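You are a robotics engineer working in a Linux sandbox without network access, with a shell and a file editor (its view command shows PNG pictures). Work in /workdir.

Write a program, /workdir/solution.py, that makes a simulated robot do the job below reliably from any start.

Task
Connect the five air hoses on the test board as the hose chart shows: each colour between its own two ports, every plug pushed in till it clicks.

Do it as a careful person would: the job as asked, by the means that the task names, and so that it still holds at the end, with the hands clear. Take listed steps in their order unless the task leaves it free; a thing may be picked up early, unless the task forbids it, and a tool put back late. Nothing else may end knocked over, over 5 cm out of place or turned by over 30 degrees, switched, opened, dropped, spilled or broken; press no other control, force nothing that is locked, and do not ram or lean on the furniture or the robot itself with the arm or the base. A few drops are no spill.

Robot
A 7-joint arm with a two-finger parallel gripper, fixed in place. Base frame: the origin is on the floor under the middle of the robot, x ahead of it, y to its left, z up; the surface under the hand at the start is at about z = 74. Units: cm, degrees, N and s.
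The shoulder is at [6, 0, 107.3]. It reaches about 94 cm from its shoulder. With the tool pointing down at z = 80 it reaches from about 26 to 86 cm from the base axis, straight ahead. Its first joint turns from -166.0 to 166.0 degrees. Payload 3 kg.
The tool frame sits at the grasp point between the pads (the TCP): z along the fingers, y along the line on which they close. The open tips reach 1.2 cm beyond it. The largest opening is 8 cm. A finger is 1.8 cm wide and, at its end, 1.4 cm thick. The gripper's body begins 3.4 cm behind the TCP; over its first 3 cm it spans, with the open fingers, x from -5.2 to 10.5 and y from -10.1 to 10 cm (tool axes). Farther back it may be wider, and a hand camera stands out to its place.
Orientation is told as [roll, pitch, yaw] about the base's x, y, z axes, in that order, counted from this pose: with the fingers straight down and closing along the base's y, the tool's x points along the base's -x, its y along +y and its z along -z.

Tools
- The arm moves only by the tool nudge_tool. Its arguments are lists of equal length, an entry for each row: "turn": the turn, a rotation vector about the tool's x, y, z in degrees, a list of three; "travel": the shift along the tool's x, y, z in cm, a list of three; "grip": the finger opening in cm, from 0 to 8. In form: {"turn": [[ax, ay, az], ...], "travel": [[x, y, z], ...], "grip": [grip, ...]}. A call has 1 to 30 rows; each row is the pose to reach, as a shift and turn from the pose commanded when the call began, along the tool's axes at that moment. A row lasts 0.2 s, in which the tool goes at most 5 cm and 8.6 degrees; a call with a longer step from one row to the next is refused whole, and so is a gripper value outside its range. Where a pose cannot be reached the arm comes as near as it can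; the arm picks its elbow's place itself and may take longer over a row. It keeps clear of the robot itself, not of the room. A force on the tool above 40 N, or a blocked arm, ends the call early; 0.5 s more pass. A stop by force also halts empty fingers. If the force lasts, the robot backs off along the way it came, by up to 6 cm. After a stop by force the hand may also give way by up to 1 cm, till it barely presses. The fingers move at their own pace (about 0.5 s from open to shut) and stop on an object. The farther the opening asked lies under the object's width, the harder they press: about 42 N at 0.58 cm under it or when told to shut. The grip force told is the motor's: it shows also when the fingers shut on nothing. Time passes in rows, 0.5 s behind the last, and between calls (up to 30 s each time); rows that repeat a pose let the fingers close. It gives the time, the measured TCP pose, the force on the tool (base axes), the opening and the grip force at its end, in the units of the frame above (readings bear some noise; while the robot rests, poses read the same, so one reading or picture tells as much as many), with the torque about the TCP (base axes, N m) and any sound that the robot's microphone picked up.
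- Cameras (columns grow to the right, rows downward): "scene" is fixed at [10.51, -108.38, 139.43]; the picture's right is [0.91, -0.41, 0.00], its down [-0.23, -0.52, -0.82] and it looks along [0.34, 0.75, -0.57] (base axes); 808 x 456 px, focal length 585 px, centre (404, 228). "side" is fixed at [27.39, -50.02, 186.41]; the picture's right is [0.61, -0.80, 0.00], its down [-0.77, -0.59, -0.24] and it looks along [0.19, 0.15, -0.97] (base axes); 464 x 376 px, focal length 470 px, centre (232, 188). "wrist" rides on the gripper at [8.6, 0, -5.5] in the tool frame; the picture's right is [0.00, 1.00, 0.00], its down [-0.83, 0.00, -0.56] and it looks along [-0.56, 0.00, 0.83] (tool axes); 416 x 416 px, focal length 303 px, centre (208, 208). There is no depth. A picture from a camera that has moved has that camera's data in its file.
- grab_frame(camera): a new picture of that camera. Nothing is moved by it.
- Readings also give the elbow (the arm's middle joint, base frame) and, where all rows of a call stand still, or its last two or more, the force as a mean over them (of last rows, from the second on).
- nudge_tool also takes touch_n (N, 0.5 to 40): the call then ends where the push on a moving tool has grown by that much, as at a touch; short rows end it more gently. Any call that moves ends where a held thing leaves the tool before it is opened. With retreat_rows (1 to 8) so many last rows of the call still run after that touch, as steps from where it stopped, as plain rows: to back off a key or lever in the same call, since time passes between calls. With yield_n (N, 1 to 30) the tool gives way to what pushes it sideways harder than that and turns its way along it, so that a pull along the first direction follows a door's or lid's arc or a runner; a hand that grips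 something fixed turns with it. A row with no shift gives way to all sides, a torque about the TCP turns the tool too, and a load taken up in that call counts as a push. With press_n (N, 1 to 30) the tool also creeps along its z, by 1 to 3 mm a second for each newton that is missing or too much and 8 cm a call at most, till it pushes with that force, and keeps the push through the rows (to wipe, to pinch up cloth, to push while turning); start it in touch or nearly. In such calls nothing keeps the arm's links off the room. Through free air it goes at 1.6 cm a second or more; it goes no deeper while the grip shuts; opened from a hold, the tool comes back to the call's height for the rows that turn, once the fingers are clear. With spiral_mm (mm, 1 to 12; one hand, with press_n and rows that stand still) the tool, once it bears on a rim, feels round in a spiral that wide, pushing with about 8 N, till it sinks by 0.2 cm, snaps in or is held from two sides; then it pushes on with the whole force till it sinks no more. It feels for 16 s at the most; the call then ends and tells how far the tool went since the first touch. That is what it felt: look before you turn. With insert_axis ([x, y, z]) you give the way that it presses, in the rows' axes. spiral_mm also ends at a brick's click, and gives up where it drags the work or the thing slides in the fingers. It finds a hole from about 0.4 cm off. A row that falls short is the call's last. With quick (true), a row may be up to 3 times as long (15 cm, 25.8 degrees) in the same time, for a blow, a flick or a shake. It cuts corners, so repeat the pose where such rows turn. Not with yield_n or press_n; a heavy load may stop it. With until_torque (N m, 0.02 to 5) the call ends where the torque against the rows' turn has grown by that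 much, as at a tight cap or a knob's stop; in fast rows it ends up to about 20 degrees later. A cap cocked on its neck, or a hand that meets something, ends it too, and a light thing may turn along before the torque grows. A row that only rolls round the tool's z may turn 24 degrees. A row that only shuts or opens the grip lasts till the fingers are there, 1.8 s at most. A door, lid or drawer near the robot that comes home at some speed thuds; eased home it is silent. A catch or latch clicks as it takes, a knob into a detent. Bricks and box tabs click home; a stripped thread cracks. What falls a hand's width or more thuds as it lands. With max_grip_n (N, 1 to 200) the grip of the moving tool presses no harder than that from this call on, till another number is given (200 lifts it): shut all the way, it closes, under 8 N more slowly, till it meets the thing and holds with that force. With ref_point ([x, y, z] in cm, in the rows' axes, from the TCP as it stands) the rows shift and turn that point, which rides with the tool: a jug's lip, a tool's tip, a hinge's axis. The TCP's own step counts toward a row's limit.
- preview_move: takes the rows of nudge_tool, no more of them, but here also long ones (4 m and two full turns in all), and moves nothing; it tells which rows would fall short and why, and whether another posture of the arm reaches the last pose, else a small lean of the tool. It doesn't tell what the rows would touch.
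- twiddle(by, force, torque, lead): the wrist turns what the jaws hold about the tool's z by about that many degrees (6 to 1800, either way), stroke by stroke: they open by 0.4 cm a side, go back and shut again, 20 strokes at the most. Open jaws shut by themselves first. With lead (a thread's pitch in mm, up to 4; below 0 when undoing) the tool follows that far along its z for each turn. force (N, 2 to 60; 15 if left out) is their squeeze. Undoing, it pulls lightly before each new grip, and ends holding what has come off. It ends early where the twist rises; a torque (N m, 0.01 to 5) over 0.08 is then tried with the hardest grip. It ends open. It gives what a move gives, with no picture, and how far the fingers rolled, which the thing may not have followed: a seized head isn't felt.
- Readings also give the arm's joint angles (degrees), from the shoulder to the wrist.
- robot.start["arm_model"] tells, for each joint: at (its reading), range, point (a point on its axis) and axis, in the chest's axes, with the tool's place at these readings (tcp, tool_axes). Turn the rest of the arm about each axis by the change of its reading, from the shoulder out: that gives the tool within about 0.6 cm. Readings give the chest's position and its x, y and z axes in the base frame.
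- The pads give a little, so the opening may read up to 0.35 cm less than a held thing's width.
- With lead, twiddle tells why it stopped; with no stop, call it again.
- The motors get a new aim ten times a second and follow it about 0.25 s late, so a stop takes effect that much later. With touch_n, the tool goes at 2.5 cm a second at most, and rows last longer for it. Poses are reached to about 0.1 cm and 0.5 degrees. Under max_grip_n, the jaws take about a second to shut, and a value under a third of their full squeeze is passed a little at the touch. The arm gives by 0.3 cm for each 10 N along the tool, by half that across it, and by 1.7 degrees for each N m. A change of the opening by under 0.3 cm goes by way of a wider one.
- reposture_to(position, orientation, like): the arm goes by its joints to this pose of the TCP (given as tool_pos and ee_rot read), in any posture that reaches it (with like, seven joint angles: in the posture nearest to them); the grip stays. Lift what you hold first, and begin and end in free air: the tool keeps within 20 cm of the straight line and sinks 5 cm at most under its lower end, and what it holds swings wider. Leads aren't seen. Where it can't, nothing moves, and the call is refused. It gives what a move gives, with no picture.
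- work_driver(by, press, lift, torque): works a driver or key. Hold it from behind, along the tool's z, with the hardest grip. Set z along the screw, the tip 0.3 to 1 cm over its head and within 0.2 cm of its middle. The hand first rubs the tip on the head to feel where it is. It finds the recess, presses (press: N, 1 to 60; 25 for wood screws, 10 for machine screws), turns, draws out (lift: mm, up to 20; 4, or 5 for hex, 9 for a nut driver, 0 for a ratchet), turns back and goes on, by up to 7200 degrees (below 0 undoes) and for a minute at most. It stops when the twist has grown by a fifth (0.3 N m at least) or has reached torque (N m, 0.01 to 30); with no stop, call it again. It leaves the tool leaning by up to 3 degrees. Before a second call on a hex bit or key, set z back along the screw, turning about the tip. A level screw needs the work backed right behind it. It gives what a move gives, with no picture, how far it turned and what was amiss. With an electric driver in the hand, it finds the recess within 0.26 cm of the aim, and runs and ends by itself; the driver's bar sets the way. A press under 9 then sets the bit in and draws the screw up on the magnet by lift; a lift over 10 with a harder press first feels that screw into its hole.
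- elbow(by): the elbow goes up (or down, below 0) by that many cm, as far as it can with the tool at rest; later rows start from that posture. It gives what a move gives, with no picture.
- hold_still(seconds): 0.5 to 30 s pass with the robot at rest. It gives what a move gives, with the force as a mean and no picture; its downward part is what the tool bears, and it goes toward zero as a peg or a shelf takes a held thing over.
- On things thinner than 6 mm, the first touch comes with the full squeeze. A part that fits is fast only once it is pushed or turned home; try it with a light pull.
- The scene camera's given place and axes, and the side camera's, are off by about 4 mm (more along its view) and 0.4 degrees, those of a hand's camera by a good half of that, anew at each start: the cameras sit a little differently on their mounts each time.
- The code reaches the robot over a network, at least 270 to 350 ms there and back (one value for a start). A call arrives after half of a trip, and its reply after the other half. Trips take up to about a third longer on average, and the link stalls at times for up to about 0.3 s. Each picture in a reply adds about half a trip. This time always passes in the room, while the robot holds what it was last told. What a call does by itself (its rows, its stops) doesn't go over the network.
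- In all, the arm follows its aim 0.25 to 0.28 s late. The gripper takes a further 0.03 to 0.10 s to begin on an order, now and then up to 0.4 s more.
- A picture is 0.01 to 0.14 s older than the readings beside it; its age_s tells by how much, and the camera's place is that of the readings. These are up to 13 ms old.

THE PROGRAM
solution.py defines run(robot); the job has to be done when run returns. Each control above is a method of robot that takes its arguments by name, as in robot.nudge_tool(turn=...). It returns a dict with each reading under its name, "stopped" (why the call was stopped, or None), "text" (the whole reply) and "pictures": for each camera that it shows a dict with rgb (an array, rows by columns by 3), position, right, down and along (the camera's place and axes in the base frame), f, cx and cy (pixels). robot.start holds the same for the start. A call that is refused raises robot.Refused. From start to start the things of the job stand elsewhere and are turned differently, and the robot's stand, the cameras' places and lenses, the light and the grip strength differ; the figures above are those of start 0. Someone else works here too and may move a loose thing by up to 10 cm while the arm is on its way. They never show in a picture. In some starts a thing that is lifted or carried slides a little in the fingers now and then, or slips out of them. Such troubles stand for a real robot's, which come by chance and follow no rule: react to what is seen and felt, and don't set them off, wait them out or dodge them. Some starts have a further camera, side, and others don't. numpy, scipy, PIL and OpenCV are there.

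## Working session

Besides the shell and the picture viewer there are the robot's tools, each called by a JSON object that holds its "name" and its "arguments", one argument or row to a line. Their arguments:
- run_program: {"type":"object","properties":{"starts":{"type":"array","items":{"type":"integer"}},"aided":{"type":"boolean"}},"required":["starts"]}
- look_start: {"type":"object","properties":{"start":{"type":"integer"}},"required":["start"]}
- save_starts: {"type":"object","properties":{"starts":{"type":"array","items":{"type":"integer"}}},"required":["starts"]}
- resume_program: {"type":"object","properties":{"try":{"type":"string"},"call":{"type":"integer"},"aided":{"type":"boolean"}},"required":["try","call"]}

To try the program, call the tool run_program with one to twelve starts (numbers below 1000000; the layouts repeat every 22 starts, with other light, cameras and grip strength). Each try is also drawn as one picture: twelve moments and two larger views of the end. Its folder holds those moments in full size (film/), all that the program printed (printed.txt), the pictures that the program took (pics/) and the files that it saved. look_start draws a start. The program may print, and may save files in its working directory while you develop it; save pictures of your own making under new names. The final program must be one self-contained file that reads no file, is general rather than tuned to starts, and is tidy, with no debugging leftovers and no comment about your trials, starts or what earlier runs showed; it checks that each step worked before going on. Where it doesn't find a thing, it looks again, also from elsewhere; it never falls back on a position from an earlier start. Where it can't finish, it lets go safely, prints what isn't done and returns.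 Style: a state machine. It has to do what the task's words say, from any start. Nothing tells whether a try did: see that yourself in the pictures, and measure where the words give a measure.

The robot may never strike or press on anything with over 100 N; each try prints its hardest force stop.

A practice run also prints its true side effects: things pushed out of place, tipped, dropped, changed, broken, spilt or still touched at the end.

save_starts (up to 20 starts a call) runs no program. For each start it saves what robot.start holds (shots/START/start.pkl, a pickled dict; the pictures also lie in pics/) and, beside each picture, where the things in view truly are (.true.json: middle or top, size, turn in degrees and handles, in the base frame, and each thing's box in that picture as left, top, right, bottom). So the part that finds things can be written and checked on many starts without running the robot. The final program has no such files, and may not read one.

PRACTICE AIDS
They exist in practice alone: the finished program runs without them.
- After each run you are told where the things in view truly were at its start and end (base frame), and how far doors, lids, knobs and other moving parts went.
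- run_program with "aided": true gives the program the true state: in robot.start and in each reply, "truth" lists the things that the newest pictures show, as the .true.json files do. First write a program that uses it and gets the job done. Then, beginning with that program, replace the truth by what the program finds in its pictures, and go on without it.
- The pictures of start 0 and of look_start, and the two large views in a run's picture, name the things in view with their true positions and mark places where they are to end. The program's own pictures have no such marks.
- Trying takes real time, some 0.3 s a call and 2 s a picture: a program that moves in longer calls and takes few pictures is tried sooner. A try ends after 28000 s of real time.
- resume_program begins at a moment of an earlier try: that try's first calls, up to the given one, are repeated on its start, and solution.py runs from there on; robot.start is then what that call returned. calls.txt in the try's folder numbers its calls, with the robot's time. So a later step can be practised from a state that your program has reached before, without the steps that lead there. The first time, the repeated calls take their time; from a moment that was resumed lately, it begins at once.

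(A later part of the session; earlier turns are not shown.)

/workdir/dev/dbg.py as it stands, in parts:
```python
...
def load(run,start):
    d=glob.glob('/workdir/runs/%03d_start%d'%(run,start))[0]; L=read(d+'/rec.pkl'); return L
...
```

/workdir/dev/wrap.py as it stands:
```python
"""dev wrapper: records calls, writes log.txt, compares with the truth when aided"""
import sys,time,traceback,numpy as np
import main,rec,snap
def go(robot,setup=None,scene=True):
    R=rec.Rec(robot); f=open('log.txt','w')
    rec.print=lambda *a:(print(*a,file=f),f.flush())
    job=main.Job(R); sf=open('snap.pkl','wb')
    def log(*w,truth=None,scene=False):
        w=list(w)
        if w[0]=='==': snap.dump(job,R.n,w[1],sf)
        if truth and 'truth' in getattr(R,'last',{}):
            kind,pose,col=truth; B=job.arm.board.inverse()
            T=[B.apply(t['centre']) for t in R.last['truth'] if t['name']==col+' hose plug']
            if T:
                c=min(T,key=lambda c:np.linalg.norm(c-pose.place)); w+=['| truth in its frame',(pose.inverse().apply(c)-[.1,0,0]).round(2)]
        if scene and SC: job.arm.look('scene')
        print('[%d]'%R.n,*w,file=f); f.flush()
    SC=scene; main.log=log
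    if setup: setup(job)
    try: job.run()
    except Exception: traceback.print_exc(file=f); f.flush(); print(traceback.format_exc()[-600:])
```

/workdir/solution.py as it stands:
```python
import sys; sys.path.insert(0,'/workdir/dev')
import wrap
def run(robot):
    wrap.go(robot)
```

```bash
cd /workdir/dev && cat p6_plan.py
```

```text
# ----------------------------------------------------------------- planning

TRAVEL_HEIGHT = 36.0
CARRY_HEIGHT = 43.0  # a hose hangs clear of the board from here
HOVER = TIP + 0.5  # a held plug's middle over its port, before the push
TRAIL_LENGTH = 26.5  # from a port to where the loose end of its hose comes to rest
MAST_X = -9.0  # in the base frame: the elbow has to stay ahead of this
WIDE, NARROW = 3.2, 2.3  # openings around a plug
ENOUGH_ROOM, AMPLE_ROOM = 4.0, 14.0  # degrees that each joint keeps from its ends
GRIPS_TO_PUSH = [grip_pose(38, 0.75)] + [grip_pose(slant) for slant in (38, 42, 46, 50, 55)]
GRIPS_TO_SHIFT = [grip_pose(45), grip_pose(60), grip_pose(75, 0.9), grip_pose(90, 0.75, 0.0),
                  grip_pose(105, 0.9, 0.0), grip_pose(90, 0.75, 0.0, 180)]
GRIPS_ON_HOSE = [grip_pose(90, 1.1, 0.0, skew + turn)
                 for skew in (0, -28, 28, -52, 52) for turn in (0, 180)]


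def sweep(keys, grip):
    """The tool's way while a held plug goes through keys of x, y, z, yaw, pitch and roll."""
    keys = np.array(keys, float)
    path = [plug_pose(keys[0, :3], *keys[0, 3:]) @ grip]
    for start, end in zip(keys, keys[1:]):
        change = end - start
        count = int(max(np.linalg.norm(change[:3]) / 1.5, np.linalg.norm(change[3:]) / 4)) + 1
        for key in start + np.outer(np.arange(1, count + 1) / count, change):
            path.append(plug_pose(key[:3], *key[3:]) @ grip)
    return path


@dataclass
class Grasp:
    """A way to hold a plug."""
    plug: Plug
    roll: float
    grip: Pose
    opening: float
    sink: float = 0.0  # how far the hand may press a raised plug down before the fingers shut
    cost: float = 0.0

    @property
    def key(self):
        return [*self.plug.place, self.plug.yaw, self.plug.pitch, self.roll]

    @property
    def frame(self):
        return plug_pose(self.plug.place, *self.key[3:])

    @property
    def pose(self):
        return (self.frame @ self.grip).shifted(-self.sink * UP)

    @property
    def hover(self):
        """Where the hand takes its last look: straight back from the plug, or straight up."""
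        back = self.frame.axes[:, 2] if self.plug.pitch < 45 else -self.pose.axes[:, 2]
        return self.pose.shifted(5.5 * back)


@dataclass
class Approach:
    """The way down to a grasp, as legs that each end in a look, and the posture at its top."""
    grasp: Grasp
    legs: list
    joints: np.ndarray
    cost: float


class ArmPlanner:
    """Finds postures in which the arm can follow the hand, and ways between postures."""

    def __init__(self, arm, room):
        self.arm, self.room, self.kinematics = arm, room, arm.kinematics

    @property
    def shoulder(self):
        return self.arm.board.inverse().apply(self.kinematics.shoulder)

    def arm_room(self, joints):
        """For rows of postures, the arm's clearance, scaled like a joint's room."""
        bulges = self.kinematics.bulges(joints)
        from_base = np.linalg.norm((bulges[:, 4:] - self.kinematics.shoulder)[..., :2], axis=-1)
        from_mast = bulges[:, :2, 0].mean(1) - MAST_X
        from_room = self.room.arm_clearance(self.arm.board.inverse().apply(bulges))
        return ENOUGH_ROOM + 3 * np.minimum.reduce([from_room, from_base.min(1) - 17, from_mast])

    def postures(self, pose):
        """Rows of postures that reach a pose with room to spare."""
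        joints = self.kinematics.postures(self.arm.board @ pose)
        if not len(joints) or np.linalg.norm((pose.place - self.shoulder)[:2]) < 24:
            return joints[:0]
        return joints[np.minimum(self.kinematics.margin(joints), self.arm_room(joints)) > ENOUGH_ROOM]

    def follow_up(self, path, joints):
        """For rows of starting postures: the least room along a path, and where each ends."""
        history, room = self.kinematics.track(joints, [self.arm.board @ pose for pose in path])
        clear = self.arm_room(history.reshape(-1, 7)).reshape(len(path), -1).min(0)
        return np.minimum(room, clear), history[-1]

    def effort(self, joints):
        """How awkward rows of postures are, and how far from the present one."""
        return (0.04 * abs(joints[:, 2]) + 0.03 * abs(joints[:, 4])
                + 0.012 * abs(joints - self.arm.joints).sum(1))

    def postures_for(self, path):
        """Postures at a path's start from which the arm can follow it, best first."""
        joints = self.postures(path[-1])
        if not len(joints):
            return []
        room, starts = self.follow_up(path[::-1], joints)
        order = np.argsort(self.effort(starts) - np.minimum(room, 22))
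        return [starts[k] for k in order if room[k] > ENOUGH_ROOM]

    def room_from_here(self, path):
        return self.follow_up(line(self.arm.aim, path[0]) + path, self.arm.joints[None])[0][0]

    def tool_poses(self, joints):
        places, axes, _, _ = self.kinematics.chain(joints)
        to_board = self.arm.board.inverse()
        return [to_board @ Pose(*pose) for pose in zip(places, axes)]

    def swing_is_free(self, joints, lowest):
        """Whether the hand stays over everything, fingers downward, through rows of postures."""
        path = self.tool_poses(joints)
        places, heights = np.array([pose.place for pose in path]), self.room.travel_heights
        rooms = np.array([self.arm_room(joints) - ENOUGH_ROOM + 2,
                          np.linalg.norm((places - self.shoulder)[:, :2], axis=1) - 24])
        return (places[:, 2].min() > lowest and max(pose.axes[2, 2] for pose in path) < 0.1
                and (rooms.min(1) >= np.minimum(rooms[:, 0], 0)).all()
                and self.room.clearance(path, 8.0, heights)
                >= min(self.room.clearance(path[:1], 8.0, heights), 0))

    def short_swings(self, start, end):
        """Postures that cut a swing into parts in which the tool goes fairly straight."""
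        places = self.kinematics.chain(np.linspace(start, end, 15))[0]
        bow = np.linalg.norm(places - np.linspace(places[0], places[-1], 15), axis=1).max()
        if bow < 18 and places[:, 2].min() > min(places[0, 2], places[-1, 2]) - 4:
            return [end]
        middle = (start + end) / 2
        return self.short_swings(start, middle) + self.short_swings(middle, end)

    def routes(self, goal, lowest):
        """Free ways from the present posture to another, as lists of postures."""
        start = self.arm.joints
        detours = np.random.default_rng(0).normal(size=(250, 7)) * [20, 20, 20, 25, 20, 25, 5]
        detours = np.vstack([np.zeros(7), detours[np.argsort(np.linalg.norm(detours, axis=1))]])
        for detour in detours:
            via = (start + goal) / 2 + detour
            joints = np.vstack([np.linspace(start, via, 14), np.linspace(via, goal, 14)])
            if self.kinematics.margin(via) > 2 and self.swing_is_free(joints, lowest):
                yield (self.short_swings(start, via) + self.short_swings(via, goal)
                       if detour.any() else self.short_swings(start, goal))


class Planner(ArmPlanner):
    """Works out ways for the hand that touch nothing and that the arm can follow."""

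    def __init__(self, arm, room):
        super().__init__(arm, room)
        self.loose = []  # the loose plugs as last seen

    def grasps(self, plug, grips):
        """The ways to grasp a plug in which the hand touches nothing else, best first."""
        plugs, hoses = self.room.clutter(plug, self.loose)
        heights = np.maximum(self.room.heights, plugs)
        raised = 0.0 if plug.lead else min(plug.place[2] - resting_height(plug), 0.8)
        found = []
        for roll in (0,) if plug.lead else (0, -12, 12, -25, 25, -45, 45):
            for rank, grip in enumerate(grips):
                skewed = abs(grip.axes[1, 1]) < 0.8
                options = []
                for opening, sink in product((WIDE + 1.5, WIDE + 0.7) if skewed else (WIDE, NARROW),
                                             (raised, 0.0) if raised > 0.25 else (0.0,)):
                    grasp = Grasp(plug, roll, grip, opening, sink)
                    if (self.room.clearance([grasp.pose], opening, heights) < 0.08 or
                            self.room.clearance(line(grasp.pose, grasp.hover), opening, heights) < 0):
                        continue
                    tips = np.vstack([grasp.pose.apply(finger_points(gap))
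                                      for gap in (1.5, 2.5, opening + 0.3)])
                    pinched = (tips[:, 2] < self.room.at(hoses, tips)).any()
                    grasp.cost = (10 * rank / len(grips) + abs(roll) / 4 + 3 * len(options)
                                  + 20 * pinched + (6 + plug.lead / 3) * (plug.lead > 0))
                    options.append(grasp)
                found += sorted(options, key=lambda grasp: grasp.cost)[:1]
        return sorted(found, key=lambda grasp: grasp.cost)

    def tops_over(self, pose):
        """Poses in the free space over a low one, from which to come down to it."""
        away = (pose.place - self.shoulder)[:2]
        handy = self.shoulder[:2] + unit(away) * np.clip(np.linalg.norm(away), 50, 62)
        upright = Rotation.from_rotvec(0.6 * np.cross(pose.axes[:, 2], -UP)).as_matrix() @ pose.axes
        for place, axes in ((pose.place, pose.axes), (handy, upright), (handy, pose.axes)):
            for height in (26.0, TRAVEL_HEIGHT, TRAVEL_HEIGHT + 6):
                top = Pose(at_height(place, max(height, pose.place[2])), axes)
                if self.room.clearance([top], 8.0, self.room.travel_heights) > 1.5:
                    yield top
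                    break

    def ways_down(self, grasp):
        """Ways from free space to a view of a plug from the side, and on to the hover over it."""
        hover, count = grasp.hover, 0
        for side, back, rise in ((6, 5, 3), (-6, 5, 3), (6, 3, 9), (-6, 3, 9), (5, 0, 9),
                                 (-5, 0, 9), (3, 3, 5), (-3, 3, 5), (0, 0, 6)):
            aside = hover.shifted(side * hover.axes[:, 1] + rise * UP
                                  - back * heading(grasp.plug.yaw))
            last = line(aside, hover)
            if count < 8 and self.room.clearance(last, 8.0) > 1.0:
                for top in self.tops_over(aside):
                    first = line(top, aside)
                    if self.room.clearance(first[::2], 8.0) > 1.0:
                        count += 1
                        yield first, last

    def ways_up(self, grasp):
        """Ways to lift a free hose by a grasped plug until it hangs."""
        place, (yaw, pitch, roll) = grasp.plug.place, grasp.key[3:]
        inward = unit(at_height([8.0, 0.0] - place[:2], 0))
        back, upright = -heading(yaw), 95 - np.degrees(np.arccos(grasp.grip.axes[0, 2]))
        for drift, steepness in ((back, 1.0), (inward, 1.0), (back, 0.4), (0 * back, 0.6),
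                                 (inward, 0.2)):
            keys = [grasp.key, [*(place + UP * 4), yaw, pitch, roll]]
            for far, height, dip in ((3, 13, 15), (10, 27, 40), (15, CARRY_HEIGHT, 55)):
                keys.append([*at_height(place + far * drift, max(height, place[2] + 4)), yaw,
                             max(min(dip * steepness, upright), pitch), roll])
            path = sweep(keys, grasp.grip)
            if self.room.clearance(path[3:], 1.3) > 0.5:
                yield path

    def leans_at(self, step, grip, leans=()):
        """The leans with which the hand has room to push a plug home and to let go of it."""
        top = PORTS[step.port]
        heights = np.where(self.room.around(top, PORT_RADIUS + 0.2), 0, self.room.heights)
        for lean in leans or dict.fromkeys(step.leans + tuple(range(-100, 101, 25))):
            path = sweep([[*(top + UP * rise), lean, 90, 0] for rise in (HOVER, SEATED_HEIGHT)], grip)
            shaken = [path[-1].shifted(0.3 * heading(angle)) for angle in range(0, 360, 90)]
            if self.room.clearance(path + shaken, NARROW + 0.3, heights) > 0:
                yield lean

    def way_round(self, anchor, start, end, grip):
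        """A way between two keys for a plug whose hose is plugged in at the anchor, or None."""
        start, end = np.array(start), np.array(end)
        end[3] = start[3] + wrap(end[3] - start[3])
        offsets = start[:2] - anchor[:2], end[:2] - anchor[:2]
        (first, last), (far, near) = map(bearing, offsets), map(np.linalg.norm, offsets)
        lifted = start + [*(6 * UP - heading(first) * np.clip(far - 22, 0, 4)), 0, 3, 0]
        before = end + [*(5 * UP - heading(last) * np.clip(near - 22, 0, 4)), 0, 0, 0]
        for swing, summit in ((10, 19), (7, 20), (14, 17), (18, 15)):
            keys = [start, lifted]
            for share, radius, height in ((0.25, 18, summit - 4), (0.55, swing, summit),
                                          (0.8, (swing + near) / 2, summit - 1)):
                key = start + share * (end - start)
                key[:3] = at_height(anchor + min(radius, max(far, near))
                                    * heading(first + share * (last - first)), height)
                key[4] = start[4] + share ** 0.6 * (end[4] - start[4])
                keys.append(key)
            path = sweep(keys + [before, end], grip)
            if self.room.clearance(path[4:-3], 1.3) > 0.3:
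                return path
        return None

    def ways_across(self, step, grasp):
        """Ways to bring the loose end of a hose, whose other end is plugged in, over its port."""
        top = PORTS[step.port]
        for lean in self.leans_at(step, grasp.grip):
            before = [*(top + 2.5 * heading(lean) + UP * (HOVER + 1.5)), lean, 90, 0]
            path = self.way_round(PORTS[step.partner], grasp.key, before, grasp.grip)
            if path:
                over = [*(top + UP * (HOVER + 1.0)), lean, 90, 0]
                yield path + sweep([before, over, [*(top + UP * HOVER), lean, 90, 0]], grasp.grip)

    def approach(self, grasps, ways_on):
        """The best approach to one of some grasps, of those after which the arm can go on."""
        best = None
        for grasp in grasps:
            if best and best.cost < grasp.cost - AMPLE_ROOM + 8:
                break
            joints = self.postures(grasp.pose)
            merit = np.full(len(joints), -np.inf)
            for rank, way in zip(range(6 if len(joints) else 0), ways_on(grasp)):
                room = np.minimum(self.follow_up(way, joints)[0], AMPLE_ROOM)
                merit = np.maximum(merit, np.where(room > ENOUGH_ROOM, room - rank, -np.inf))
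                if merit.max() >= AMPLE_ROOM - rank - 1:
                    break
            joints, merit = joints[np.isfinite(merit)], merit[np.isfinite(merit)]
            for rank, legs in enumerate(self.ways_down(grasp) if len(joints) else ()):
                way = line(grasp.pose, grasp.hover) + legs[1][::-1] + legs[0][::-1]
                room, tops = self.follow_up(way, joints)
                costs = grasp.cost + rank / 2 + self.effort(tops) / 2 - np.minimum(merit, room)
                k = np.where(room > ENOUGH_ROOM, costs, np.inf).argmin()
                if room[k] > ENOUGH_ROOM and (best is None or costs[k] < best.cost):
                    best = Approach(grasp, legs, tops[k], costs[k])
                if room[k] >= merit.max() - 2:
                    break
        return best

    def grasps_for(self, step, plug):
        """The grasps of a plug with which it can be pushed into a step's port."""
        grips = [grip for grip in GRIPS_TO_PUSH
                 if next(self.leans_at(step, grip), None) in step.leans]
        return self.grasps(plug, grips or GRIPS_TO_PUSH[:3])

    def tethered(self, step):
        return step.partner in self.room.standing

    def ways_on(self, step, grasp):
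        return self.ways_across(step, grasp) if self.tethered(step) else self.ways_up(grasp)

    def fetch(self, step, plug):
        """The best approach to a plug that is to go into a step's port, or None."""
        return self.approach(self.grasps_for(step, plug)[:8],
                             lambda grasp: self.ways_on(step, grasp))

    def can_go_on(self, step, rest):
        """Whether a hose's second plug can be fetched from where it is to come to rest."""
        second = next(other for other in STEPS if other.port == step.partner)
        standing = self.room.standing
        self.room.set_standing(standing + [step.port])
        approach = self.fetch(second, rest)
        self.room.set_standing(standing)
        return approach is not None

    def crowd(self, rest):
        """How much lies around a place where a plug is to come to rest."""
        plugs, hoses = self.room.clutter(rest, self.loose)
        heights = np.maximum(plugs, hoses / 2)
        return sum(heights[self.room.around(rest.place, radius)].max() for radius in (2, 3.5, 5))

    def lays(self, step, grip, trail):
        """Ways down to a port on which the hanging end of the hose lands toward a bearing."""
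        top = PORTS[step.port]
        for lean in self.leans_at(step, grip):
            roll = wrap(trail + 180 - lean)
            for far, pitch in ((22, 60), (18, 60), (18, 72), (14, 72)):
                touch = top + (far + 8) * heading(trail)
                if abs(roll) > 95 or self.room.tall[self.room.around(touch, 3)].any():
                    continue
                keys = [[*at_height(top + away * heading(trail), height), trail + 180, dip, roll]
                        for away, height, dip in (
                            (far, CARRY_HEIGHT, pitch), (far, 28, pitch), (9, 17, 80),
                            (0, top[2] + HOVER + 3, 90), (0, top[2] + HOVER, 90))]
                path = sweep(keys, grip)
                if self.room.clearance(path[:-3], 1.3) > 0.3:
                    place = top + TRAIL_LENGTH * heading(trail - 0.27 * roll)
                    yield path, Plug(step.colour, at_height(place, 0.9), trail + 0.25 * roll, 12)

    def way_to_lay(self, step, grip):
        """The way down to a port after which the hose's loose end can best be picked up.

        Returns the way and the loose plug as it should come to rest, or None.
        """
        options = []
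        for rank, trail in enumerate(step.trails or (-100, -65, 50, 25)):
            for path, rest in self.lays(step, grip, trail):
                if self.postures_for(path):
                    options.append((rank + 3 * self.crowd(rest), path, rest))
                    break
        options.sort(key=lambda option: option[0])
        for _, path, rest in options:
            if self.can_go_on(step, rest):
                return path, rest
        return options[0][1:] if options else None

    def rests(self, step):
        """Places on the table from which a plug can be fetched for a step, best first."""
        if self.tethered(step):
            anchor = PORTS[step.partner]
            yaws = (50, 35, 65, 20, 80) if anchor[1] > 3 else (-95, -80, -110, -65, -50)
            options = [(anchor + 25.5 * heading(yaw), yaw) for yaw in yaws]
        else:
            options = [((x, 40), yaw) for x, yaw in ((12, 100), (15, 95), (9, 105), (18, 90), (21, 85))]
        rests = [Plug(step.colour, at_height(place, LYING_HEIGHT), yaw, 0) for place, yaw in options]
        costs = [rank + 3 * self.crowd(rest) for rank, rest in enumerate(rests)]
        return [rests[k] for k in np.argsort(costs) if self.fetch(step, rests[k])] or rests

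    def ways_aside(self, step, key, grip, rests, lead=0.0):
        """Ways to put a held hose down, so that its plug comes to one of the rests.

        For a hose that is plugged in they begin at the key, for a free one up where it hangs.
        """
        plugs, _ = self.room.clutter(Plug(step.colour, np.array(key[:3]), 0, 0), self.loose)
        heights = np.maximum(self.room.heights, plugs)
        for rest in rests:
            if self.tethered(step):
                end = [*(rest.place + 0.5 * UP), rest.yaw, 5, 0]
                path = self.way_round(PORTS[step.partner], key, end, grip)
                if path and self.room.clearance(path[-1:], WIDE, heights) > 0:
                    yield path
                continue
            ahead, length = heading(rest.yaw), HOSE_LENGTH + 2 * FERRULE
            for yaw, near in ((rest.yaw, lead), (rest.yaw + 180, length - lead)):
                if near > 22:
                    continue
                keys = [[*at_height(rest.place + along * ahead, height), yaw, 0, 0]
                        for along, height in ((-24, CARRY_HEIGHT), (-24, 26 - near / 3),
                                              (1 - 0.6 * near, 7), (-near, 1.2))]
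                path = sweep(keys, grip)
                if self.room.clearance(path, WIDE, heights) > 0.3:
                    yield path

    def way_to_table(self):
        """The shortest way on which the hand, turned as it is, gets down to the bare table."""
        here = self.arm.aim
        for far, yaw in product((0, 6, 12, 18, 24), range(0, 360, 45)):
            over = here.shifted(far * heading(yaw) + 3 * UP)
            low = over.shifted(UP * (0.5 - self.room.clearance([over], WIDE)))
            path = line(here, over, low)
            if (low.place[2] < 4 and self.room.clearance(path[2:], WIDE) > 0
                    and self.room_from_here(path) > 1):
                return path
        return None

    def ways_off(self, step, grasp, rests):
        """Ways on from a grasp that only serves to move the hose to a better place."""
        if self.tethered(step):
            return self.ways_aside(step, grasp.key, grasp.grip, rests)
        ways = self.ways_aside(step, grasp.key, grasp.grip, rests, grasp.plug.lead)
        return self.ways_up(grasp) if any(map(self.postures_for, ways)) else ()

    def grasps_to_shift(self, plug):
        return self.grasps(plug, GRIPS_ON_HOSE if plug.lead else GRIPS_TO_SHIFT)

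    def way_up(self, height):
        """From where the hand is up to a height, as straight as the arm can follow."""
        here = self.arm.aim
        lifted = here.shifted(UP * np.clip(height - here.place[2], 0, 8))
        ways = [line(here, lifted, Pose(at_height(top.place, max(height, here.place[2])), top.axes))
                for top in self.tops_over(lifted)] or [line(here, lifted)]
        return max(ways, key=lambda way: min(self.room_from_here(way), ENOUGH_ROOM))

    def way_out(self):
        """From between the ports back along the fingers, then up into free space."""
        here, options = self.arm.aim, []
        if here.place[2] > 24 and self.room.clearance([here], 8.0, self.room.travel_heights) > 1:
            return [here, here]
        for back, rise in ((11, 3), (8, 5), (6, 3), (4, 1), (0, 3)):
            clear = here.shifted(-back * here.axes[:, 2] + rise * UP)
            for top in self.tops_over(clear):
                path = line(here, clear, top)
                if self.room.clearance(path[3:], NARROW + 0.3) > 0.3:
                    room = self.room_from_here(path)
                    if room > ENOUGH_ROOM:
                        return path
                    options.append((room, -len(options), path))
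        return max(options)[2] if options else line(here, here.shifted(UP * 25))
```

```bash
cd /workdir/dev && cat p7_job.py; printf "import sys; sys.path.insert(0,'/workdir/dev')\nimport wrap\ndef run(robot):\n    wrap.go(robot)\n" > ../solution.py
```

```text
# -------------------------------------------------------- the state machine

ALL_SPOTS = ((6, -30), (24, -28), (20, 4), (27, 34), (9, 36))
FAR_SPOTS = ((-6, 40), (-6, 12), (-6, -18), (-4, -44), (16, -46), (36, -36), (34, 42))


def log(*words, **more):
    pass


class Job:
    """Each state is a method that acts, checks the result and returns the next state."""

    MAX_SETBACKS = 7  # for one port
    MAX_SHIFTS = 4

    def __init__(self, robot):
        self.arm = Arm(robot)
        self.room = Room()
        self.planner = Planner(self.arm, self.room)
        self.white = None  # the plate's colour, once the board is found
        self.step = None
        self.setbacks = Counter()  # by step
        self.shifts = Counter()  # by step
        self.misses = []  # where grasps have failed
        self.pops = 0  # of those heard, how many have been looked into
        self.approach = None
        self.rests = []  # not empty while a hose is only being moved to a better place
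        self.onward = []  # the way on from the grasp
        self.held = None  # the grasp, while the fingers hold something

    def run(self):
        state = self.find_board
        while state is not None:
            log("==", state.__name__, self.arm.reply["time"], self.step and self.step.port)
            try:
                state = state()
            except Setback as setback:
                print("%s: %s" % (self.step.port if self.step else "board", setback))
                log("SETBACK", setback, scene=True)
                self.setbacks[self.step] += 1
                state = self.put_aside if self.holding and state != self.put_aside else self.withdraw

    # ---- moving and looking

    @property
    def seated(self):
        return self.room.standing

    @property
    def holding(self):
        return self.held is not None and self.arm.width > (0.08 if self.held.plug.lead else 0.25)

    def go(self, path, speed, **options):
        """Moves along a path; what the fingers hold has to stay in them."""
        self.arm.go(path, speed, **options)
        if self.held and not self.holding:
            raise Setback("the hose left the fingers")

    def set_down(self, path):
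        """Follows a way down to the table, feeling at its end, and notes where the plug lies."""
        self.go(path[:-2], 2.2, rest=1)
        self.arm.follow(path[-2:], 0.5, rest=1, touch_n=4)
        frame, lead = self.arm.aim @ self.held.grip.inverse(), self.held.plug.lead
        ends = [(lead, 0), (lead - HOSE_LENGTH - 2 * FERRULE, 180)]
        for along, turn in ends[:1 if self.planner.tethered(self.step) else 2]:
            place = at_height(frame.apply([along, 0, 0]), LYING_HEIGHT)
            yaw = wrap(bearing(frame.axes[:, 0]) + turn)
            self.planner.loose.append(Plug(self.step.colour, place, yaw, 0, match=0.8))

    def swing_to(self, postures):
        """Takes the arm through free space to the first of some postures that it can get to."""
        arm, planner = self.arm, self.planner
        for goal in postures[:6]:
            for _ in range(2):
                ends = planner.tool_poses(np.array([arm.joints, goal]))
                lowest = min(end.place[2] for end in ends) - 4
                route = next(planner.routes(goal, lowest), None)
                if route is None:
                    break
                log("  swing", arm.joints.round(), np.round(route), arm.reply["time"])
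                if all(map(arm.reposture, route)):
                    return True
        return False

    def travel(self, path, postures=None):
        """Brings the hand through free space to a path's start, ready to follow the path."""
        planner, way = self.planner, line(self.arm.aim, path[0])
        if (postures is None and planner.room_from_here(path) > 2 * ENOUGH_ROOM
                and self.room.clearance(way[::2], 8.0, self.room.travel_heights) > 0):
            self.go(way, 3.0 if self.held else 4.2)
        elif not self.swing_to(postures or planner.postures_for(path)):
            raise Setback("found no way for the arm")

    def look_at(self, target, eye, turn=-105):
        """A picture of a target, with the hand turned so that the arm can hold it."""
        outward = bearing(np.subtract(target, self.planner.shoulder))
        for more in (0, -30, 30, -60, 60, -100, 100):
            pose = looking_pose(eye, target, outward + turn + more)
            if (self.room.clearance([pose], 8.0, self.room.travel_heights) > 0
                    and self.planner.postures_for([pose])):
                self.travel([pose])
                self.arm.rows([pose], 8.0)
                return [self.arm.look()]
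        return []

    def look_down(self, spots):
        """Pictures of spots on the table, each taken as steeply as the arm's reach allows."""
        shoulder, views = self.planner.shoulder, []
        for spot in spots:
            away = spot - shoulder[:2]
            eye = shoulder[:2] + unit(away) * np.clip(np.linalg.norm(away), 36, 64)
            views += self.look_at((*spot, 0), (*eye, 47))
        return views

    def sight(self, view=None):
        return Sighting(view or self.arm.look(), self.white, self.arm.width)

    def survey(self, spots):
        """Looks at some spots, beginning with the nearer end of their row."""
        first, last = (np.linalg.norm(self.arm.aim.place[:2] - spots[k]) for k in (0, -1))
        self.take_in(self.look_down(spots if first < last else spots[::-1]))

    def take_in(self, views):
        """Brings the maps and the list of loose plugs up to date."""
        sightings = [Sighting(view, self.white, 8.0) for view in views]
        if not sightings:
            raise Setback("found no place to look from")
        self.room.take_in(sightings)
        for sighting in sightings:
            self.room.blank_out(sighting)
        self.room.note_hoses(sightings)
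        found = [settled(plug) for colour in HOSE_COLOURS
                 for plug in find_plugs(sightings, colour, lambda place: place[2] < 9)]
        log("  loose", ["%s %s %d %d %.2f" % (p.colour[0], p.place.round(1), p.yaw, p.pitch, p.match) for p in found])
        self.planner.loose = found + [
            plug for plug in self.planner.loose if not stencil_weights(plug, sightings)
            and all(np.linalg.norm(plug.place - other.place) > 1.5 for other in found)]

    def measure_grip(self):
        """Looks where the plug sits between the fingers, and corrects the grip by that."""
        if not 0.9 < self.arm.width < 1.7:
            raise Setback("the fingers do not hold the plug's body")
        sighting, grip = self.sight(), self.held.grip
        sighting.view = replace(sighting.view, camera=grip @ CAMERA_IN_TOOL @ self.arm.mount)
        sighting.open[:] = 1

        def doubts(plug):
            return np.array([plug.place[2] * 3, plug.pitch / 4, plug.yaw / 4])

        fits = [fit_plug(Plug(self.step.colour, np.array([along, 0, 0]), 0, 0), [sighting], doubts)
                for along in (0.0, -0.7, 0.7)]
        plug = max(fits, key=lambda fit: fit.match)
        log("  held", plug.place.round(2), round(plug.yaw, 1), round(plug.pitch, 1), round(plug.swell, 2), round(plug.match, 2), self.arm.width, truth=("held", self.arm.pose @ grip.inverse(), self.step.colour))
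        if plug.match < 0.6:
            raise Setback("the plug sits badly in the fingers")
        self.held = replace(self.held, grip=grip.shifted([-plug.place[0], 0, 0]))

    # ---- choosing

    def todo(self):
        """The steps that are still to be done, without those of hoses that have been given up."""
        given_up = {step.colour for step in STEPS if self.setbacks[step] >= self.MAX_SETBACKS}
        return [step for step in STEPS
                if step.port not in self.seated and step.colour not in given_up]

    def candidates(self):
        """The loose plugs that would do for the present step."""
        step = self.step
        plugs = [plug for plug in self.planner.loose
                 if plug.colour == step.colour and plug.match > 0.75]
        if self.planner.tethered(step):
            def strain(plug):
                away = (plug.place - PORTS[step.partner])[:2]
                return (abs(np.linalg.norm(away) - TRAIL_LENGTH) / 8 + 5 * (1 - plug.match)
                        + abs(wrap(plug.yaw - bearing(away))) / 45 + len(self.room.trace(plug)) / 6)

            near = [plug for plug in plugs
                    if np.linalg.norm(plug.place - PORTS[step.partner]) < HOSE_LENGTH + 3]
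            return sorted(near, key=strain)[:1]
        if len(plugs) > 2 and self.setbacks[step] < 2:
            # Of two like hoses, first take the one that lies where loose ends will land.
            sides = [plug.place[1] - 17 * plug.axis[1] for plug in plugs]
            return [plug for plug, side in zip(plugs, sides) if side > max(sides) - 15]
        return plugs

    def searches(self):
        """Rows of spots at which to look for the plug: where it should be, then everywhere."""
        plugs = self.candidates()
        if plugs:
            ends = [max(plugs, key=lambda plug: side * plug.place[1]).place[:2] for side in (1, -1)]
            yield [ends[0] + [-5, 0], (ends[0] + ends[1]) / 2 + [5, 0], ends[1] + [-5, 0]][
                :2 if len(plugs) == 1 else 3]
        yield ALL_SPOTS
        yield FAR_SPOTS

    def misses_at(self, plug):
        return sum(np.linalg.norm(plug.place - miss) < 2 for miss in self.misses)

    def plan_to_fetch(self, plugs):
        """The best approach to one of some plugs that lets the hand push it into its port."""
        self.rests = []
        plans = [self.planner.fetch(self.step, plug) for plug in plugs if self.misses_at(plug) < 2]
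        return min(filter(None, plans), default=None,
                   key=lambda plan: plan.cost + 8 * self.misses_at(plan.grasp.plug))

    def plan_to_shift(self, plugs):
        """The best approach to a plug or its hose from which it can be laid in a better place."""
        planner = self.planner
        self.rests = planner.rests(self.step)
        pieces = plugs + [piece for plug in plugs if not planner.tethered(self.step)
                          for piece in self.room.trace(plug)[:12 if len(plugs) > 1 else None]]
        grasps = [grasp for piece in pieces for grasp in planner.grasps_to_shift(piece)[:6]]
        for grasp in grasps:
            grasp.cost += 8 * self.misses_at(grasp.plug)
        grasps.sort(key=lambda grasp: grasp.cost)
        return planner.approach(grasps, lambda grasp: planner.ways_off(self.step, grasp, self.rests))

    def choose_grasp(self, plug):
        """A grasp of a plug under the hand, and a way on, that the arm can follow as it stands."""
        planner, options = self.planner, []
        grasps = planner.grasps_to_shift(plug) if self.rests else planner.grasps_for(self.step, plug)
        for grasp in grasps[:10]:
            if self.arm.aim.distance_to(grasp.hover)[1] > 40 or any(
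                    cost < grasp.cost - 9 for cost, _, _ in options):
                continue
            ways = (planner.ways_off(self.step, grasp, self.rests) if self.rests
                    else planner.ways_on(self.step, grasp))
            for rank, way in zip(range(8), ways):
                room = planner.room_from_here(line(grasp.hover, grasp.pose) + way)
                if room > ENOUGH_ROOM / 2:
                    options.append((grasp.cost + rank - min(room, 10), grasp, way))
                if room > 10:
                    break
        if not options:
            raise Setback("cannot get at the %s" % plug)
        return min(options, key=lambda option: option[0])[1:]

    # ---- states

    def find_board(self):
        """Finds the board roughly in the fixed camera, then exactly with the hand's."""
        arm = self.arm
        arm.set_board(Pose(np.zeros(3), np.eye(3)))
        arm.set_board(sight_board(arm.look("scene"))[0])
        self.room.tall = self.room.within(26, 64, -68, 68)
        self.room.set_standing([])
        arm.follow(self.planner.way_out())
        views = (self.look_at((0, 0, 5), (-2, -2, 37), -165)
                 + self.look_at((0, 8, 5), (-1, 10, 24), -115)
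                 + self.look_at((0, -6, 5), (6, -12, 24), -70))
        close, views = len(views), views + self.look_down(ALL_SPOTS)
        board, mount, agreeing = calibrate(views) if views else (None, None, 0)
        log("  calibration", len(views), agreeing, board.place.round(2), mount.place.round(2))
        if agreeing < 15:
            raise Setback("did not find the board's ports")
        arm.set_board(arm.board @ board)
        arm.mount = mount
        views = [replace(view, camera=board.inverse() @ view.camera @ mount) for view in views]
        self.white = plate_white(views)
        self.take_in(views[close:])
        return self.next_step

    def next_step(self):
        """Picks the next plug to be pushed in, or goes on to check the board."""
        if self.white is None:
            return self.find_board if self.setbacks[None] < 3 else self.finish
        if self.todo() and self.arm.pops == self.pops:
            self.step = self.todo()[0]
            return self.find_plug
        self.step, self.pops = None, self.arm.pops
        return self.check_board if self.setbacks[None] < self.MAX_SETBACKS else self.finish

    def find_plug(self):
        """Looks for the plug to be taken next and plans how to get at it."""
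        for spots in self.searches():
            self.survey(spots)
            plugs = self.candidates()
            self.approach = self.plan_to_fetch(plugs)
            if not self.approach and plugs and self.shifts[self.step] < self.MAX_SHIFTS:
                self.approach = self.plan_to_shift(plugs)
            log("  plan", [str(plug) for plug in plugs], self.approach and (str(self.approach.grasp.plug), round(self.approach.cost, 1), self.approach.grasp.cost), [str(rest) for rest in self.rests[:1]])
            if self.approach:
                return self.inspect
        self.setbacks[self.step] += 2
        raise Setback("found no %s plug that the hand can get at" % self.step.colour)

    def inspect(self):
        """Comes down over the plug and measures it from close by, from two sides."""
        approach, rough, sightings = self.approach, self.approach.grasp.plug, []
        self.misses.append(rough.place)
        self.travel(approach.legs[0], [approach.joints])
        for leg in approach.legs:
            self.go(leg, 3.5, opening=8.0, rest=2)
            sightings.append(self.sight())
        self.room.note_hoses(sightings)
        if rough.lead:
            plug = self.room.hose_near(rough)
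        else:
            plugs = find_plugs(sightings, rough.colour,
                               lambda place: np.linalg.norm((place - rough.place)[:2]) < 5)
            plug = min((plug for plug in plugs
                        if abs(wrap(plug.yaw - rough.yaw)) < 35 and plug.match > 0.75),
                       key=lambda plug: np.linalg.norm(plug.place - rough.place), default=None)
        if plug is None:
            raise Setback("the %s is no longer there" % rough)
        log("  close", plug.place.round(2), round(plug.yaw, 1), round(plug.pitch, 1), round(plug.match, 2), plug.lead, truth=("plug", plug_pose(plug.place, plug.yaw, plug.pitch), plug.colour))
        if not plug.lead:
            plug = settled(plug)
            self.planner.loose = [plug if other is rough else other for other in self.planner.loose]
        approach.grasp, self.onward = self.choose_grasp(plug)
        log("  grasp", approach.grasp.cost, approach.grasp.sink, approach.grasp.roll, np.degrees(np.arccos(approach.grasp.grip.axes[0, 2])).round(), approach.grasp.grip.place, approach.grasp.grip.axes[:, 1].round(1), approach.grasp.opening)
        return self.take

    def take(self):
        """Closes the fingers on the plug, or on the hose."""
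        arm, grasp = self.arm, self.approach.grasp
        near = grasp.pose.shifted((grasp.hover.place - grasp.pose.place) * 0.4)
        goal = grasp.pose.shifted(-0.12 * UP * (grasp.plug.lead > 0))
        self.go(line(arm.aim, grasp.hover, near), 2.0, opening=grasp.opening, rest=2)
        arm.follow([goal], 0.45, rest=1, touch_n=6)
        log("  down", round(arm.pose.distance_to(goal)[0], 2), arm.force.round(1))
        if arm.pose.distance_to(goal)[0] > 0.3:
            raise Setback("the fingers met something on their way to the %s" % grasp.plug)
        arm.set_opening(0.0)
        self.held = replace(grasp, sink=0.0, grip=grasp.frame.inverse()
                            @ grasp.pose.shifted(UP * grasp.sink / 2))
        log("  width", arm.width, arm.reply["grip_force"])
        if not self.holding:
            raise Setback("the fingers missed the %s" % grasp.plug)
        if not self.rests:
            self.measure_grip()
        return self.carry

    def carry(self):
        """Lifts the plug and brings it over its port, or on toward a better place."""
        step, planner = self.step, self.planner
        if self.rests and planner.tethered(step):
            self.set_down(self.onward)
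        else:
            self.go(self.onward, 2.5, rest=2)
        self.misses.pop()
        planner.loose = [plug for plug in planner.loose if plug is not self.held.plug]
        if self.rests:
            self.shifts[step] += 1
            return self.withdraw if planner.tethered(step) else self.put_aside
        if not planner.tethered(step):
            lay = planner.way_to_lay(step, self.held.grip)
            if lay is None:
                raise Setback("found no way to the port")
            path, rest = lay
            log("  lay", rest, rest.yaw)
            self.travel(path)
            self.go(path, 2.2, rest=2)
            planner.loose.append(replace(rest, match=1.0))
        return self.push

    def put_aside(self):
        """Lays the held hose on the table, where its plug can be fetched."""
        step, planner, grip = self.step, self.planner, self.held.grip
        frame, rests = self.arm.aim @ grip.inverse(), self.rests or planner.rests(step)
        ways = planner.ways_aside(step, plug_key(frame), grip, rests, self.held.plug.lead)
        if planner.tethered(step):
            path = next((way for way in ways if planner.room_from_here(way) > 1), None)
        else:
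            self.go(planner.way_up(CARRY_HEIGHT), 2.5)
            path = next(filter(planner.postures_for, ways), None)
            if path:
                self.travel(path)
        path = path or planner.way_to_table()
        if path is None:
            raise Setback("found no place to put the hose down")
        self.set_down(path)
        return self.withdraw

    def push(self):
        """Pushes the plug in till it clicks."""
        arm, top = self.arm, PORTS[self.step.port]
        lean = bearing((arm.aim @ self.held.grip.inverse()).axes[:, 2])
        offsets = [0.0, 0.5, -0.5, 0.0]
        for _ in range(5):
            self.measure_grip()
            grip, over = self.held.grip, top + UP * HOVER + offsets.pop(0) * heading(lean)
            self.go([plug_pose(over, lean, 90) @ grip], 1.0, rest=2)
            down = (-UP @ arm.aim.axes).tolist()
            arm.rows([arm.aim] * 3, press_n=16, spiral_mm=4, insert_axis=down)
            at = (arm.pose @ grip.inverse()).place - top
            log("  pushed", at.round(2), arm.heard("snap"), arm.force.round(1), arm.reply["time"])
            if not arm.heard("snap") and at[2] < TIP - 0.25:
                arm.rows([arm.aim] * 8, press_n=21, insert_axis=down)
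                log("  again", ((arm.pose @ grip.inverse()).place - top).round(2), arm.heard("snap"), arm.force.round(1), arm.reply["time"])
            if arm.heard("snap"):
                return self.let_go
            self.go([arm.aim.shifted(UP * (HOVER + 1.2 - at[2]))], 1.0, rest=2)
            if SEATED_HEIGHT + 0.25 < at[2] < TIP - 0.25:
                # The tip jammed in the hole: where it found the hole tells how the plug is tilted.
                tilt = np.degrees(np.arctan2(at @ heading(lean), TIP - 0.2))
                log("  tilt", tilt)
                self.held = replace(self.held, grip=Pose(np.zeros(3), spin(1, -tilt)) @ grip)
                offsets.insert(0, 0.0)
            if not offsets or not list(self.planner.leans_at(self.step, self.held.grip, [lean])):
                break
        raise Setback("the plug did not go in")

    def let_go(self):
        """Opens the fingers, draws back and looks whether the plug stands in its port."""
        arm, step = self.arm, self.step
        arm.set_opening(NARROW + 0.3)
        self.held = None
        self.room.set_standing(self.seated + [step.port])
        path = self.planner.way_out()
        arm.follow(path[:5], 2.0, rest=1)
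        arm.set_opening(5.0)
        plug = standing_plug(step, [self.sight()])
        log("  stands", (plug.place - PORTS[step.port]).round(2), round(plug.match, 2), truth=("plug", plug_pose(plug.place, 0, 90), plug.colour))
        self.go(path[4:] or path, 3.0)
        log("  out", scene=True)
        return self.next_step if plug.match > 0.6 else self.check_board

    def withdraw(self):
        """Lets go and brings the hand up into free space."""
        self.arm.set_opening(max(WIDE, min(self.arm.opening, 5.0)))
        self.held = None
        for _ in range(2):
            if self.arm.follow(self.planner.way_out(), 2.5):
                break
        log("  out", scene=True)
        return self.next_step

    def check_board(self):
        """Looks whether every plug that was pushed in still stands in its port."""
        doubtful = [step for step in STEPS if step.port in self.seated]
        for eyes in (((20, -18, 42), (20, 22, 42)), ((0, -34, 40), (2, 38, 40))):
            if doubtful:
                sightings = [self.sight(view) for eye in eyes
                             for view in self.look_at((0, 0.2 * eye[1], 6), eye, -60)]
                plugs = [max((standing_plug(step, [sighting]) for sighting in sightings),
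                             key=lambda plug: plug.match) for step in doubtful]
                log("  check", [(step.port, round(plug.place[2] - PORTS[step.port][2], 2), round(plug.match, 2)) for step, plug in zip(doubtful, plugs)])
                doubtful = [step for step, plug in zip(doubtful, plugs) if plug.match < 0.6]
        for step in doubtful:
            print("%s: the plug is not in its port" % step.port)
            self.setbacks[step] += 1
            self.room.set_standing([port for port in self.seated if port != step.port])
        return self.next_step if self.todo() else self.finish

    def finish(self):
        """Tells how far the job got."""
        missing = [step.port for step in STEPS if step.port not in self.seated]
        print("Not done: no plug in " + ", ".join(missing) if missing
              else "All five hoses are connected.")
        return None


def run(robot):
    Job(robot).run()
```

```bash
cd /workdir/dev && cat t23.py heldset.py t25.py syn.py snap.py lg.py; ls ../runs | tail -20
```

```text
import pickle,re
from main import *
D=pickle.load(open('held.pkl','rb')); np.set_printoptions(suppress=True,precision=2,linewidth=200)
xs=np.arange(-3.8,2.8,0.02)
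def edges(d,mode):
    v=d['view']; P=level_grid(xs,np.arange(-.12,.13,.04),0.0)
    c=colour_maps(v,d['white'])[d['colour']]; prof=v.sample(c,P).mean(0); on=prof>0.5
    lab,n=ndimage.label(ndimage.binary_closing(on,iterations=8)); runs=[(s[0].start,s[0].stop) for s in ndimage.find_objects(lab)]
    body=max(runs,key=lambda r:min(xs[r[1]-1],1.5)-max(xs[r[0]],-1.5))
    hose=[r for r in runs if 25<body[0]-r[1]<60]
    rgb=v.sample(((v.rgb/d['white'])**(2.2 if mode in(1,3) else 1)).astype('f4'),P).mean(0); out=[]
    for k in (body[1],hose[-1][1] if hose else None):
        if k is None or k<14 or k>len(xs)-14: out.append(np.nan); continue
        if mode==4: out.append(xs[k]); continue
        seg=rgb[k-13:k+13]
        if mode in(2,3): seg=seg-seg.mean(1,keepdims=True)
        a,b=seg[:5].mean(0),seg[-5:].mean(0)
        t=(seg-a)@(b-a)/((b-a)@(b-a)); out.append(xs[k-13]+0.02*(1-np.clip(t,0,1)).sum())
    return out
T=np.array([d['truth'] for d in D]); C=np.array([d['view'].camera.place for d in D]); first=np.array([d['first'] for d in D]); flat=np.array([d['pitch']==0 and d['z0']<.7 for d in D])
for mode in range(5):
    e=np.array([edges(d,mode) for d in D]); a=e[:,0]-1.2; w=C[:,2]-.3-C[:,2]*(a-2.1-C[:,0])/(e[:,1]-C[:,0]); err=w-T[:,2]
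    print(mode,*['%s along %s tail %s |'%(n,np.nanpercentile((a-T[:,0])[m],[16,50,84]),np.nanpercentile(err[m],[5,16,50,84,95])) for n,m in (('1st',first&flat),('2nd',~first&flat))],'\n    pitched',np.nanpercentile(err[first&~flat],[5,16,50,84,95]),np.nanpercentile(err[~first&~flat],[5,16,50,84,95]),np.isnan(w).sum())
import dbg,snap,glob,re,pickle,sys
from main import *
out=[]
for d in sorted(sum([glob.glob('/workdir/runs/%03d_start*'%int(r)) for r in sys.argv[1:]],[])):
    run,s=map(int,re.findall(r'(\d+)_start(\d+)',d)[0]); L=dbg.load(run,s)
    for l in open(d+'/log.txt'):
        m=re.match(r'\[(\d+)\]\s+held',l)
        if not m: continue
        c=int(m[1]); J=snap.load(run,s,c-1); first=J.at[1]=='take'; g=(J.approach.grasp if first else J.held).grip
        slant=np.degrees(np.arccos(g.axes[0,2])); a=J.arm; a.reply=[o for n,kw,o in L[:c] if 'tool_pos' in o][-1]
        o=L[c][2]; F=a.pose@grip_pose(slant).inverse(); T=[F.inverse().apply(a.board.inverse().apply(t['centre']))-[.1,0,0] for t in o.get('truth',[]) if t['name']==J.step.colour+' hose plug']
        if not T: continue
        v=View.of(o['pictures']['wrist']); v=replace(v,camera=grip_pose(slant)@CAMERA_IN_TOOL@a.mount)
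        out.append(dict(id=(run,s,c),pitch=(J.approach.grasp if first else J.held).plug.pitch,z0=(J.approach.grasp if first else J.held).plug.place[2],depth=J.approach.grasp.grip.place[2],first=first,slant=slant,view=v,white=J.white,colour=J.step.colour,width=a.width,truth=min(T,key=np.linalg.norm),mount=a.mount))
pickle.dump(out,open('held.pkl','wb')); print(len(out))
import syn,time,sys,main
from main import *
names=[s.port for s in STEPS]
opts={'AIR 1 2nd':('PUSH P',Step('blue','AIR 1','PUSH P',(20,0,45,70,90,-20))),'PUSH P 2nd':('AIR 1',Step('blue','PUSH P','AIR 1',(0,-20,-40,15,-55))),
'AIR 2 2nd':('LIFT P',STEPS[3])}
which=sys.argv[1]; first,st=opts[which]
Js=[syn.make(k) for k in (0,1,2,3,4,11)]
for J in Js:
    J.room.set_standing(names[:6]+[first] if first!='LIFT P' else names[:3]); J.planner.loose=[]
    for c in J.room.hoses: J.room.hoses[c][:]=False
print(which,[J.sh[:2].round().tolist() for J in Js])
for b in map(int,sys.argv[2:]):
    row=[]
    for dy in (-55,-35,-15,5):
        p=settled(Plug('blue',at_height(PORTS[first]+25.5*heading(b),0.6),b+dy,10)); o=''
        for J in Js:
            a=J.planner.fetch(st,p); o+='.' if not a else '#' if a.cost<-5 else '+' if a.cost<2 else '-'
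        row.append(o)
    print(b,p.place[:2].round(),row,flush=True)
"""a Job per layout, with the room as a recorded survey shows it (cached in rooms.pkl)"""
import pickle,main,glob,os,time
from main import *
np.set_printoptions(suppress=True,precision=1,linewidth=170)
class Fake:
    def __init__(s,start): s.start=start
def files():
    F={}
    for f in sorted(glob.glob('/workdir/runs/01[3456]_*/rec.pkl')):
        if os.path.getsize(f)>3.5e6: F[int(f.split('start')[1].split('/')[0])%22]=f
    return F
def build():
    from ikm import read
    out={}
    for k,f in sorted(files().items()):
        L=read(f); S=L[0][2]; R=[o for n,kw,o in L if n=='grab_frame' and 'wrist' in o['pictures']][:9 if '013_' in f else 6]
        out[k]=dict(start=S,R=R)
    pickle.dump(out,open('/workdir/dev/surveys.pkl','wb'))
def survey(k,D=None):
    d=(D or pickle.load(open('/workdir/dev/surveys.pkl','rb')))[k]; J=Job(Fake(d['start']))
    board=sight_board(View.of(d['start']['pictures']['scene']))[0]; V=[View.of(o['pictures']['wrist']) for o in d['R']]
    b,m,cnt=calibrate([replace(v,camera=board.inverse()@v.camera) for v in V[:6]]); board=board@b
    V=[replace(v,camera=board.inverse()@v.camera@m) for v in V]; J.arm.set_board(board); J.arm.mount=m; J.white=plate_white(V); J.take_in(V[3:]); J.V=V; J.cnt=cnt
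    return J
def cache():
    D=pickle.load(open('/workdir/dev/surveys.pkl','rb')); out={}
    for k in D:
        J=survey(k,D); r=J.room
        out[k]=dict(start={a:b for a,b in D[k]['start'].items() if a!='pictures'},board=(J.arm.board.place,J.arm.board.axes),cnt=J.cnt,
          room={a:getattr(r,a) for a in ('bare','covered','tall','supply','hoses','ceiling')},loose=[vars(p) for p in J.planner.loose])
    pickle.dump(out,open('/workdir/dev/rooms.pkl','wb'))
C=None
def make(k):
    global C
    C=C or pickle.load(open('/workdir/dev/rooms.pkl','rb'))
    import copy; d=copy.deepcopy(C[k]); J=Job(Fake(d['start'])); J.arm.set_board(Pose(*d['board']))
    for a,b in d['room'].items(): setattr(J.room,a,b)
    J.room.set_standing([]); J.planner.loose=[Plug(**p) for p in d['loose']]; J.sh=J.arm.board.inverse().apply(J.arm.kinematics.shoulder); J.cnt=d['cnt']
    return J
if __name__=='__main__':
    build(); cache()
"""snapshots of a Job at each state; load(run,start,call) gives the Job as it was at the last state begun at or before that call"""
import pickle,zlib,glob,copy,numpy as np
MAPS=('bare','covered','tall','supply','hoses','ceiling','standing')
def dump(job,n,name,f):
    a=job.arm; slim=lambda r:{k:v for k,v in r.items() if k!='pictures'}
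    d=dict(job={k:v for k,v in vars(job).items() if k not in('arm','room','planner')},room={k:getattr(job.room,k) for k in MAPS},loose=job.planner.loose,
      arm=dict(reply=slim(a.reply),board=a.board,mount=a.mount,opening=a.opening,aim=a.aim,pops=a.pops),start=slim(a.robot.start))
    pickle.dump((n,name,zlib.compress(pickle.dumps(d),1)),f); f.flush()
class Fake:
    def __init__(s,start): s.start=start
def load(run,start,call,state=None):
    import main
    f=open(glob.glob('/workdir/runs/%03d_start%d/snap.pkl'%(run,start))[0],'rb'); best=None
    while True:
        try: n,name,z=pickle.load(f)
        except EOFError: break
        if n<=call and (state is None or name==state): best=n,name,z
    d=pickle.loads(zlib.decompress(best[2])); J=main.Job(Fake(d['start'])); vars(J).update(d['job']); vars(J.arm).update(d['arm']); vars(J.room).update(d['room'])
    if J.step: J.step=next(s for s in main.STEPS if s.port==J.step.port)
    J.room.set_standing(J.room.standing); J.planner.loose=d['loose']; J.at=best[:2]; return J
"""lg.py run start [first last] [-a]: compact log"""
import sys,re,glob
a=[x for x in sys.argv[1:] if x[0]!='-']; f=glob.glob('/workdir/runs/%03d_start%s/log.txt'%(int(a[0]),a[1]))[0]
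lo,hi=(int(a[2]),int(a[3])) if len(a)>2 else (0,1e9); n=0; prev=None
for l in open(f):
    l=l.rstrip(); g=re.match(r'\s*\[(\d+)',l); n=int(g[1]) if g else n
    l=re.sub(r"'stops so far[^']*',? ?|'the tool went[^']*',? ?|np.float64|plug at | \(the readings.*|truth in its frame ","",l); l=re.sub(r'(\.\d\d)\d+',r'\1',l); l=re.sub(r' +',' ',l)
    if not lo<=n<=hi or l.endswith('[]') and 'plan' not in l or l==prev: continue
    if '-a' not in sys.argv and re.search(r'swing|== | out$|loose|^ \[ ?-?\d+\. |it sank|heard: snap|down 0.[01]|width 1.[234]',l): continue
    if '-s' in sys.argv and not re.search('SETBACK|REFUSED|heard|lean|stopped|Traceback|Error|check|calib|plan',l): continue
    prev=l; print(l[:190])
016_start36
016_start37
016_start39
016_start40
016_start42
016_start43
017_start0
017_start1
017_start4
017_start9
018_start0
019_start1
019_start2
019_start3
019_start4
019_start5
019_start6
019_start7
019_start9
020_start0
```

```bash
cd /workdir/dev && export OMP_NUM_THREADS=1 && python t23.py; python - <<'E'
import pickle
from main import *
D=pickle.load(open('held.pkl','rb'))
print(D[0]['view'].camera.place, D[0]['slant'])
from collections import Counter
print(Counter(round(d['slant']) for d in D))
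E
```

```text
0 1st along [0.01 0.05 0.1 ] tail [-0.06 -0.    0.13  0.2   0.27] | 2nd along [-0.04  0.    0.05] tail [-0.65 -0.24 -0.03  0.11  0.2 ] | 
    pitched [-0.81 -0.36 -0.13  0.18  0.35] [-0.85 -0.55 -0.3   0.08  0.44] 16
1 1st along [0.01 0.05 0.1 ] tail [-0.08 -0.02  0.11  0.2   0.25] | 2nd along [-0.03  0.01  0.05] tail [-0.6  -0.22 -0.02  0.13  0.23] | 
    pitched [-0.82 -0.39 -0.17  0.2   0.33] [-0.79 -0.5  -0.31  0.07  0.45] 16
2 1st along [-0.03  0.02  0.07] tail [-0.15 -0.08  0.08  0.14  0.22] | 2nd along [-0.05 -0.    0.05] tail [-0.58 -0.27  0.01  0.15  0.21] | 
    pitched [-0.87 -0.53 -0.35  0.16  0.36] [-0.78 -0.6  -0.31  0.08  0.46] 16
3 1st along [-0.04  0.01  0.06] tail [-0.24 -0.11  0.02  0.13  0.2 ] | 2nd along [-0.05  0.    0.05] tail [-0.58 -0.29 -0.02  0.13  0.21] | 
    pitched [-1.03 -0.63 -0.46  0.07  0.3 ] [-0.79 -0.62 -0.3   0.08  0.56] 16
4 1st along [-0.03  0.02  0.07] tail [-0.1  -0.04  0.07  0.15  0.22] | 2nd along [-0.05 -0.02  0.04] tail [-0.51 -0.18  0.06  0.23  0.3 ] | 
    pitched [-0.75 -0.41 -0.17  0.15  0.33] [-0.72 -0.55 -0.22  0.13  0.44] 16
[ 1.03212536  0.0947091  11.25317324] 42.0
Counter({42: 121, 38: 111, 50: 15, 55: 14, 46: 7})
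```

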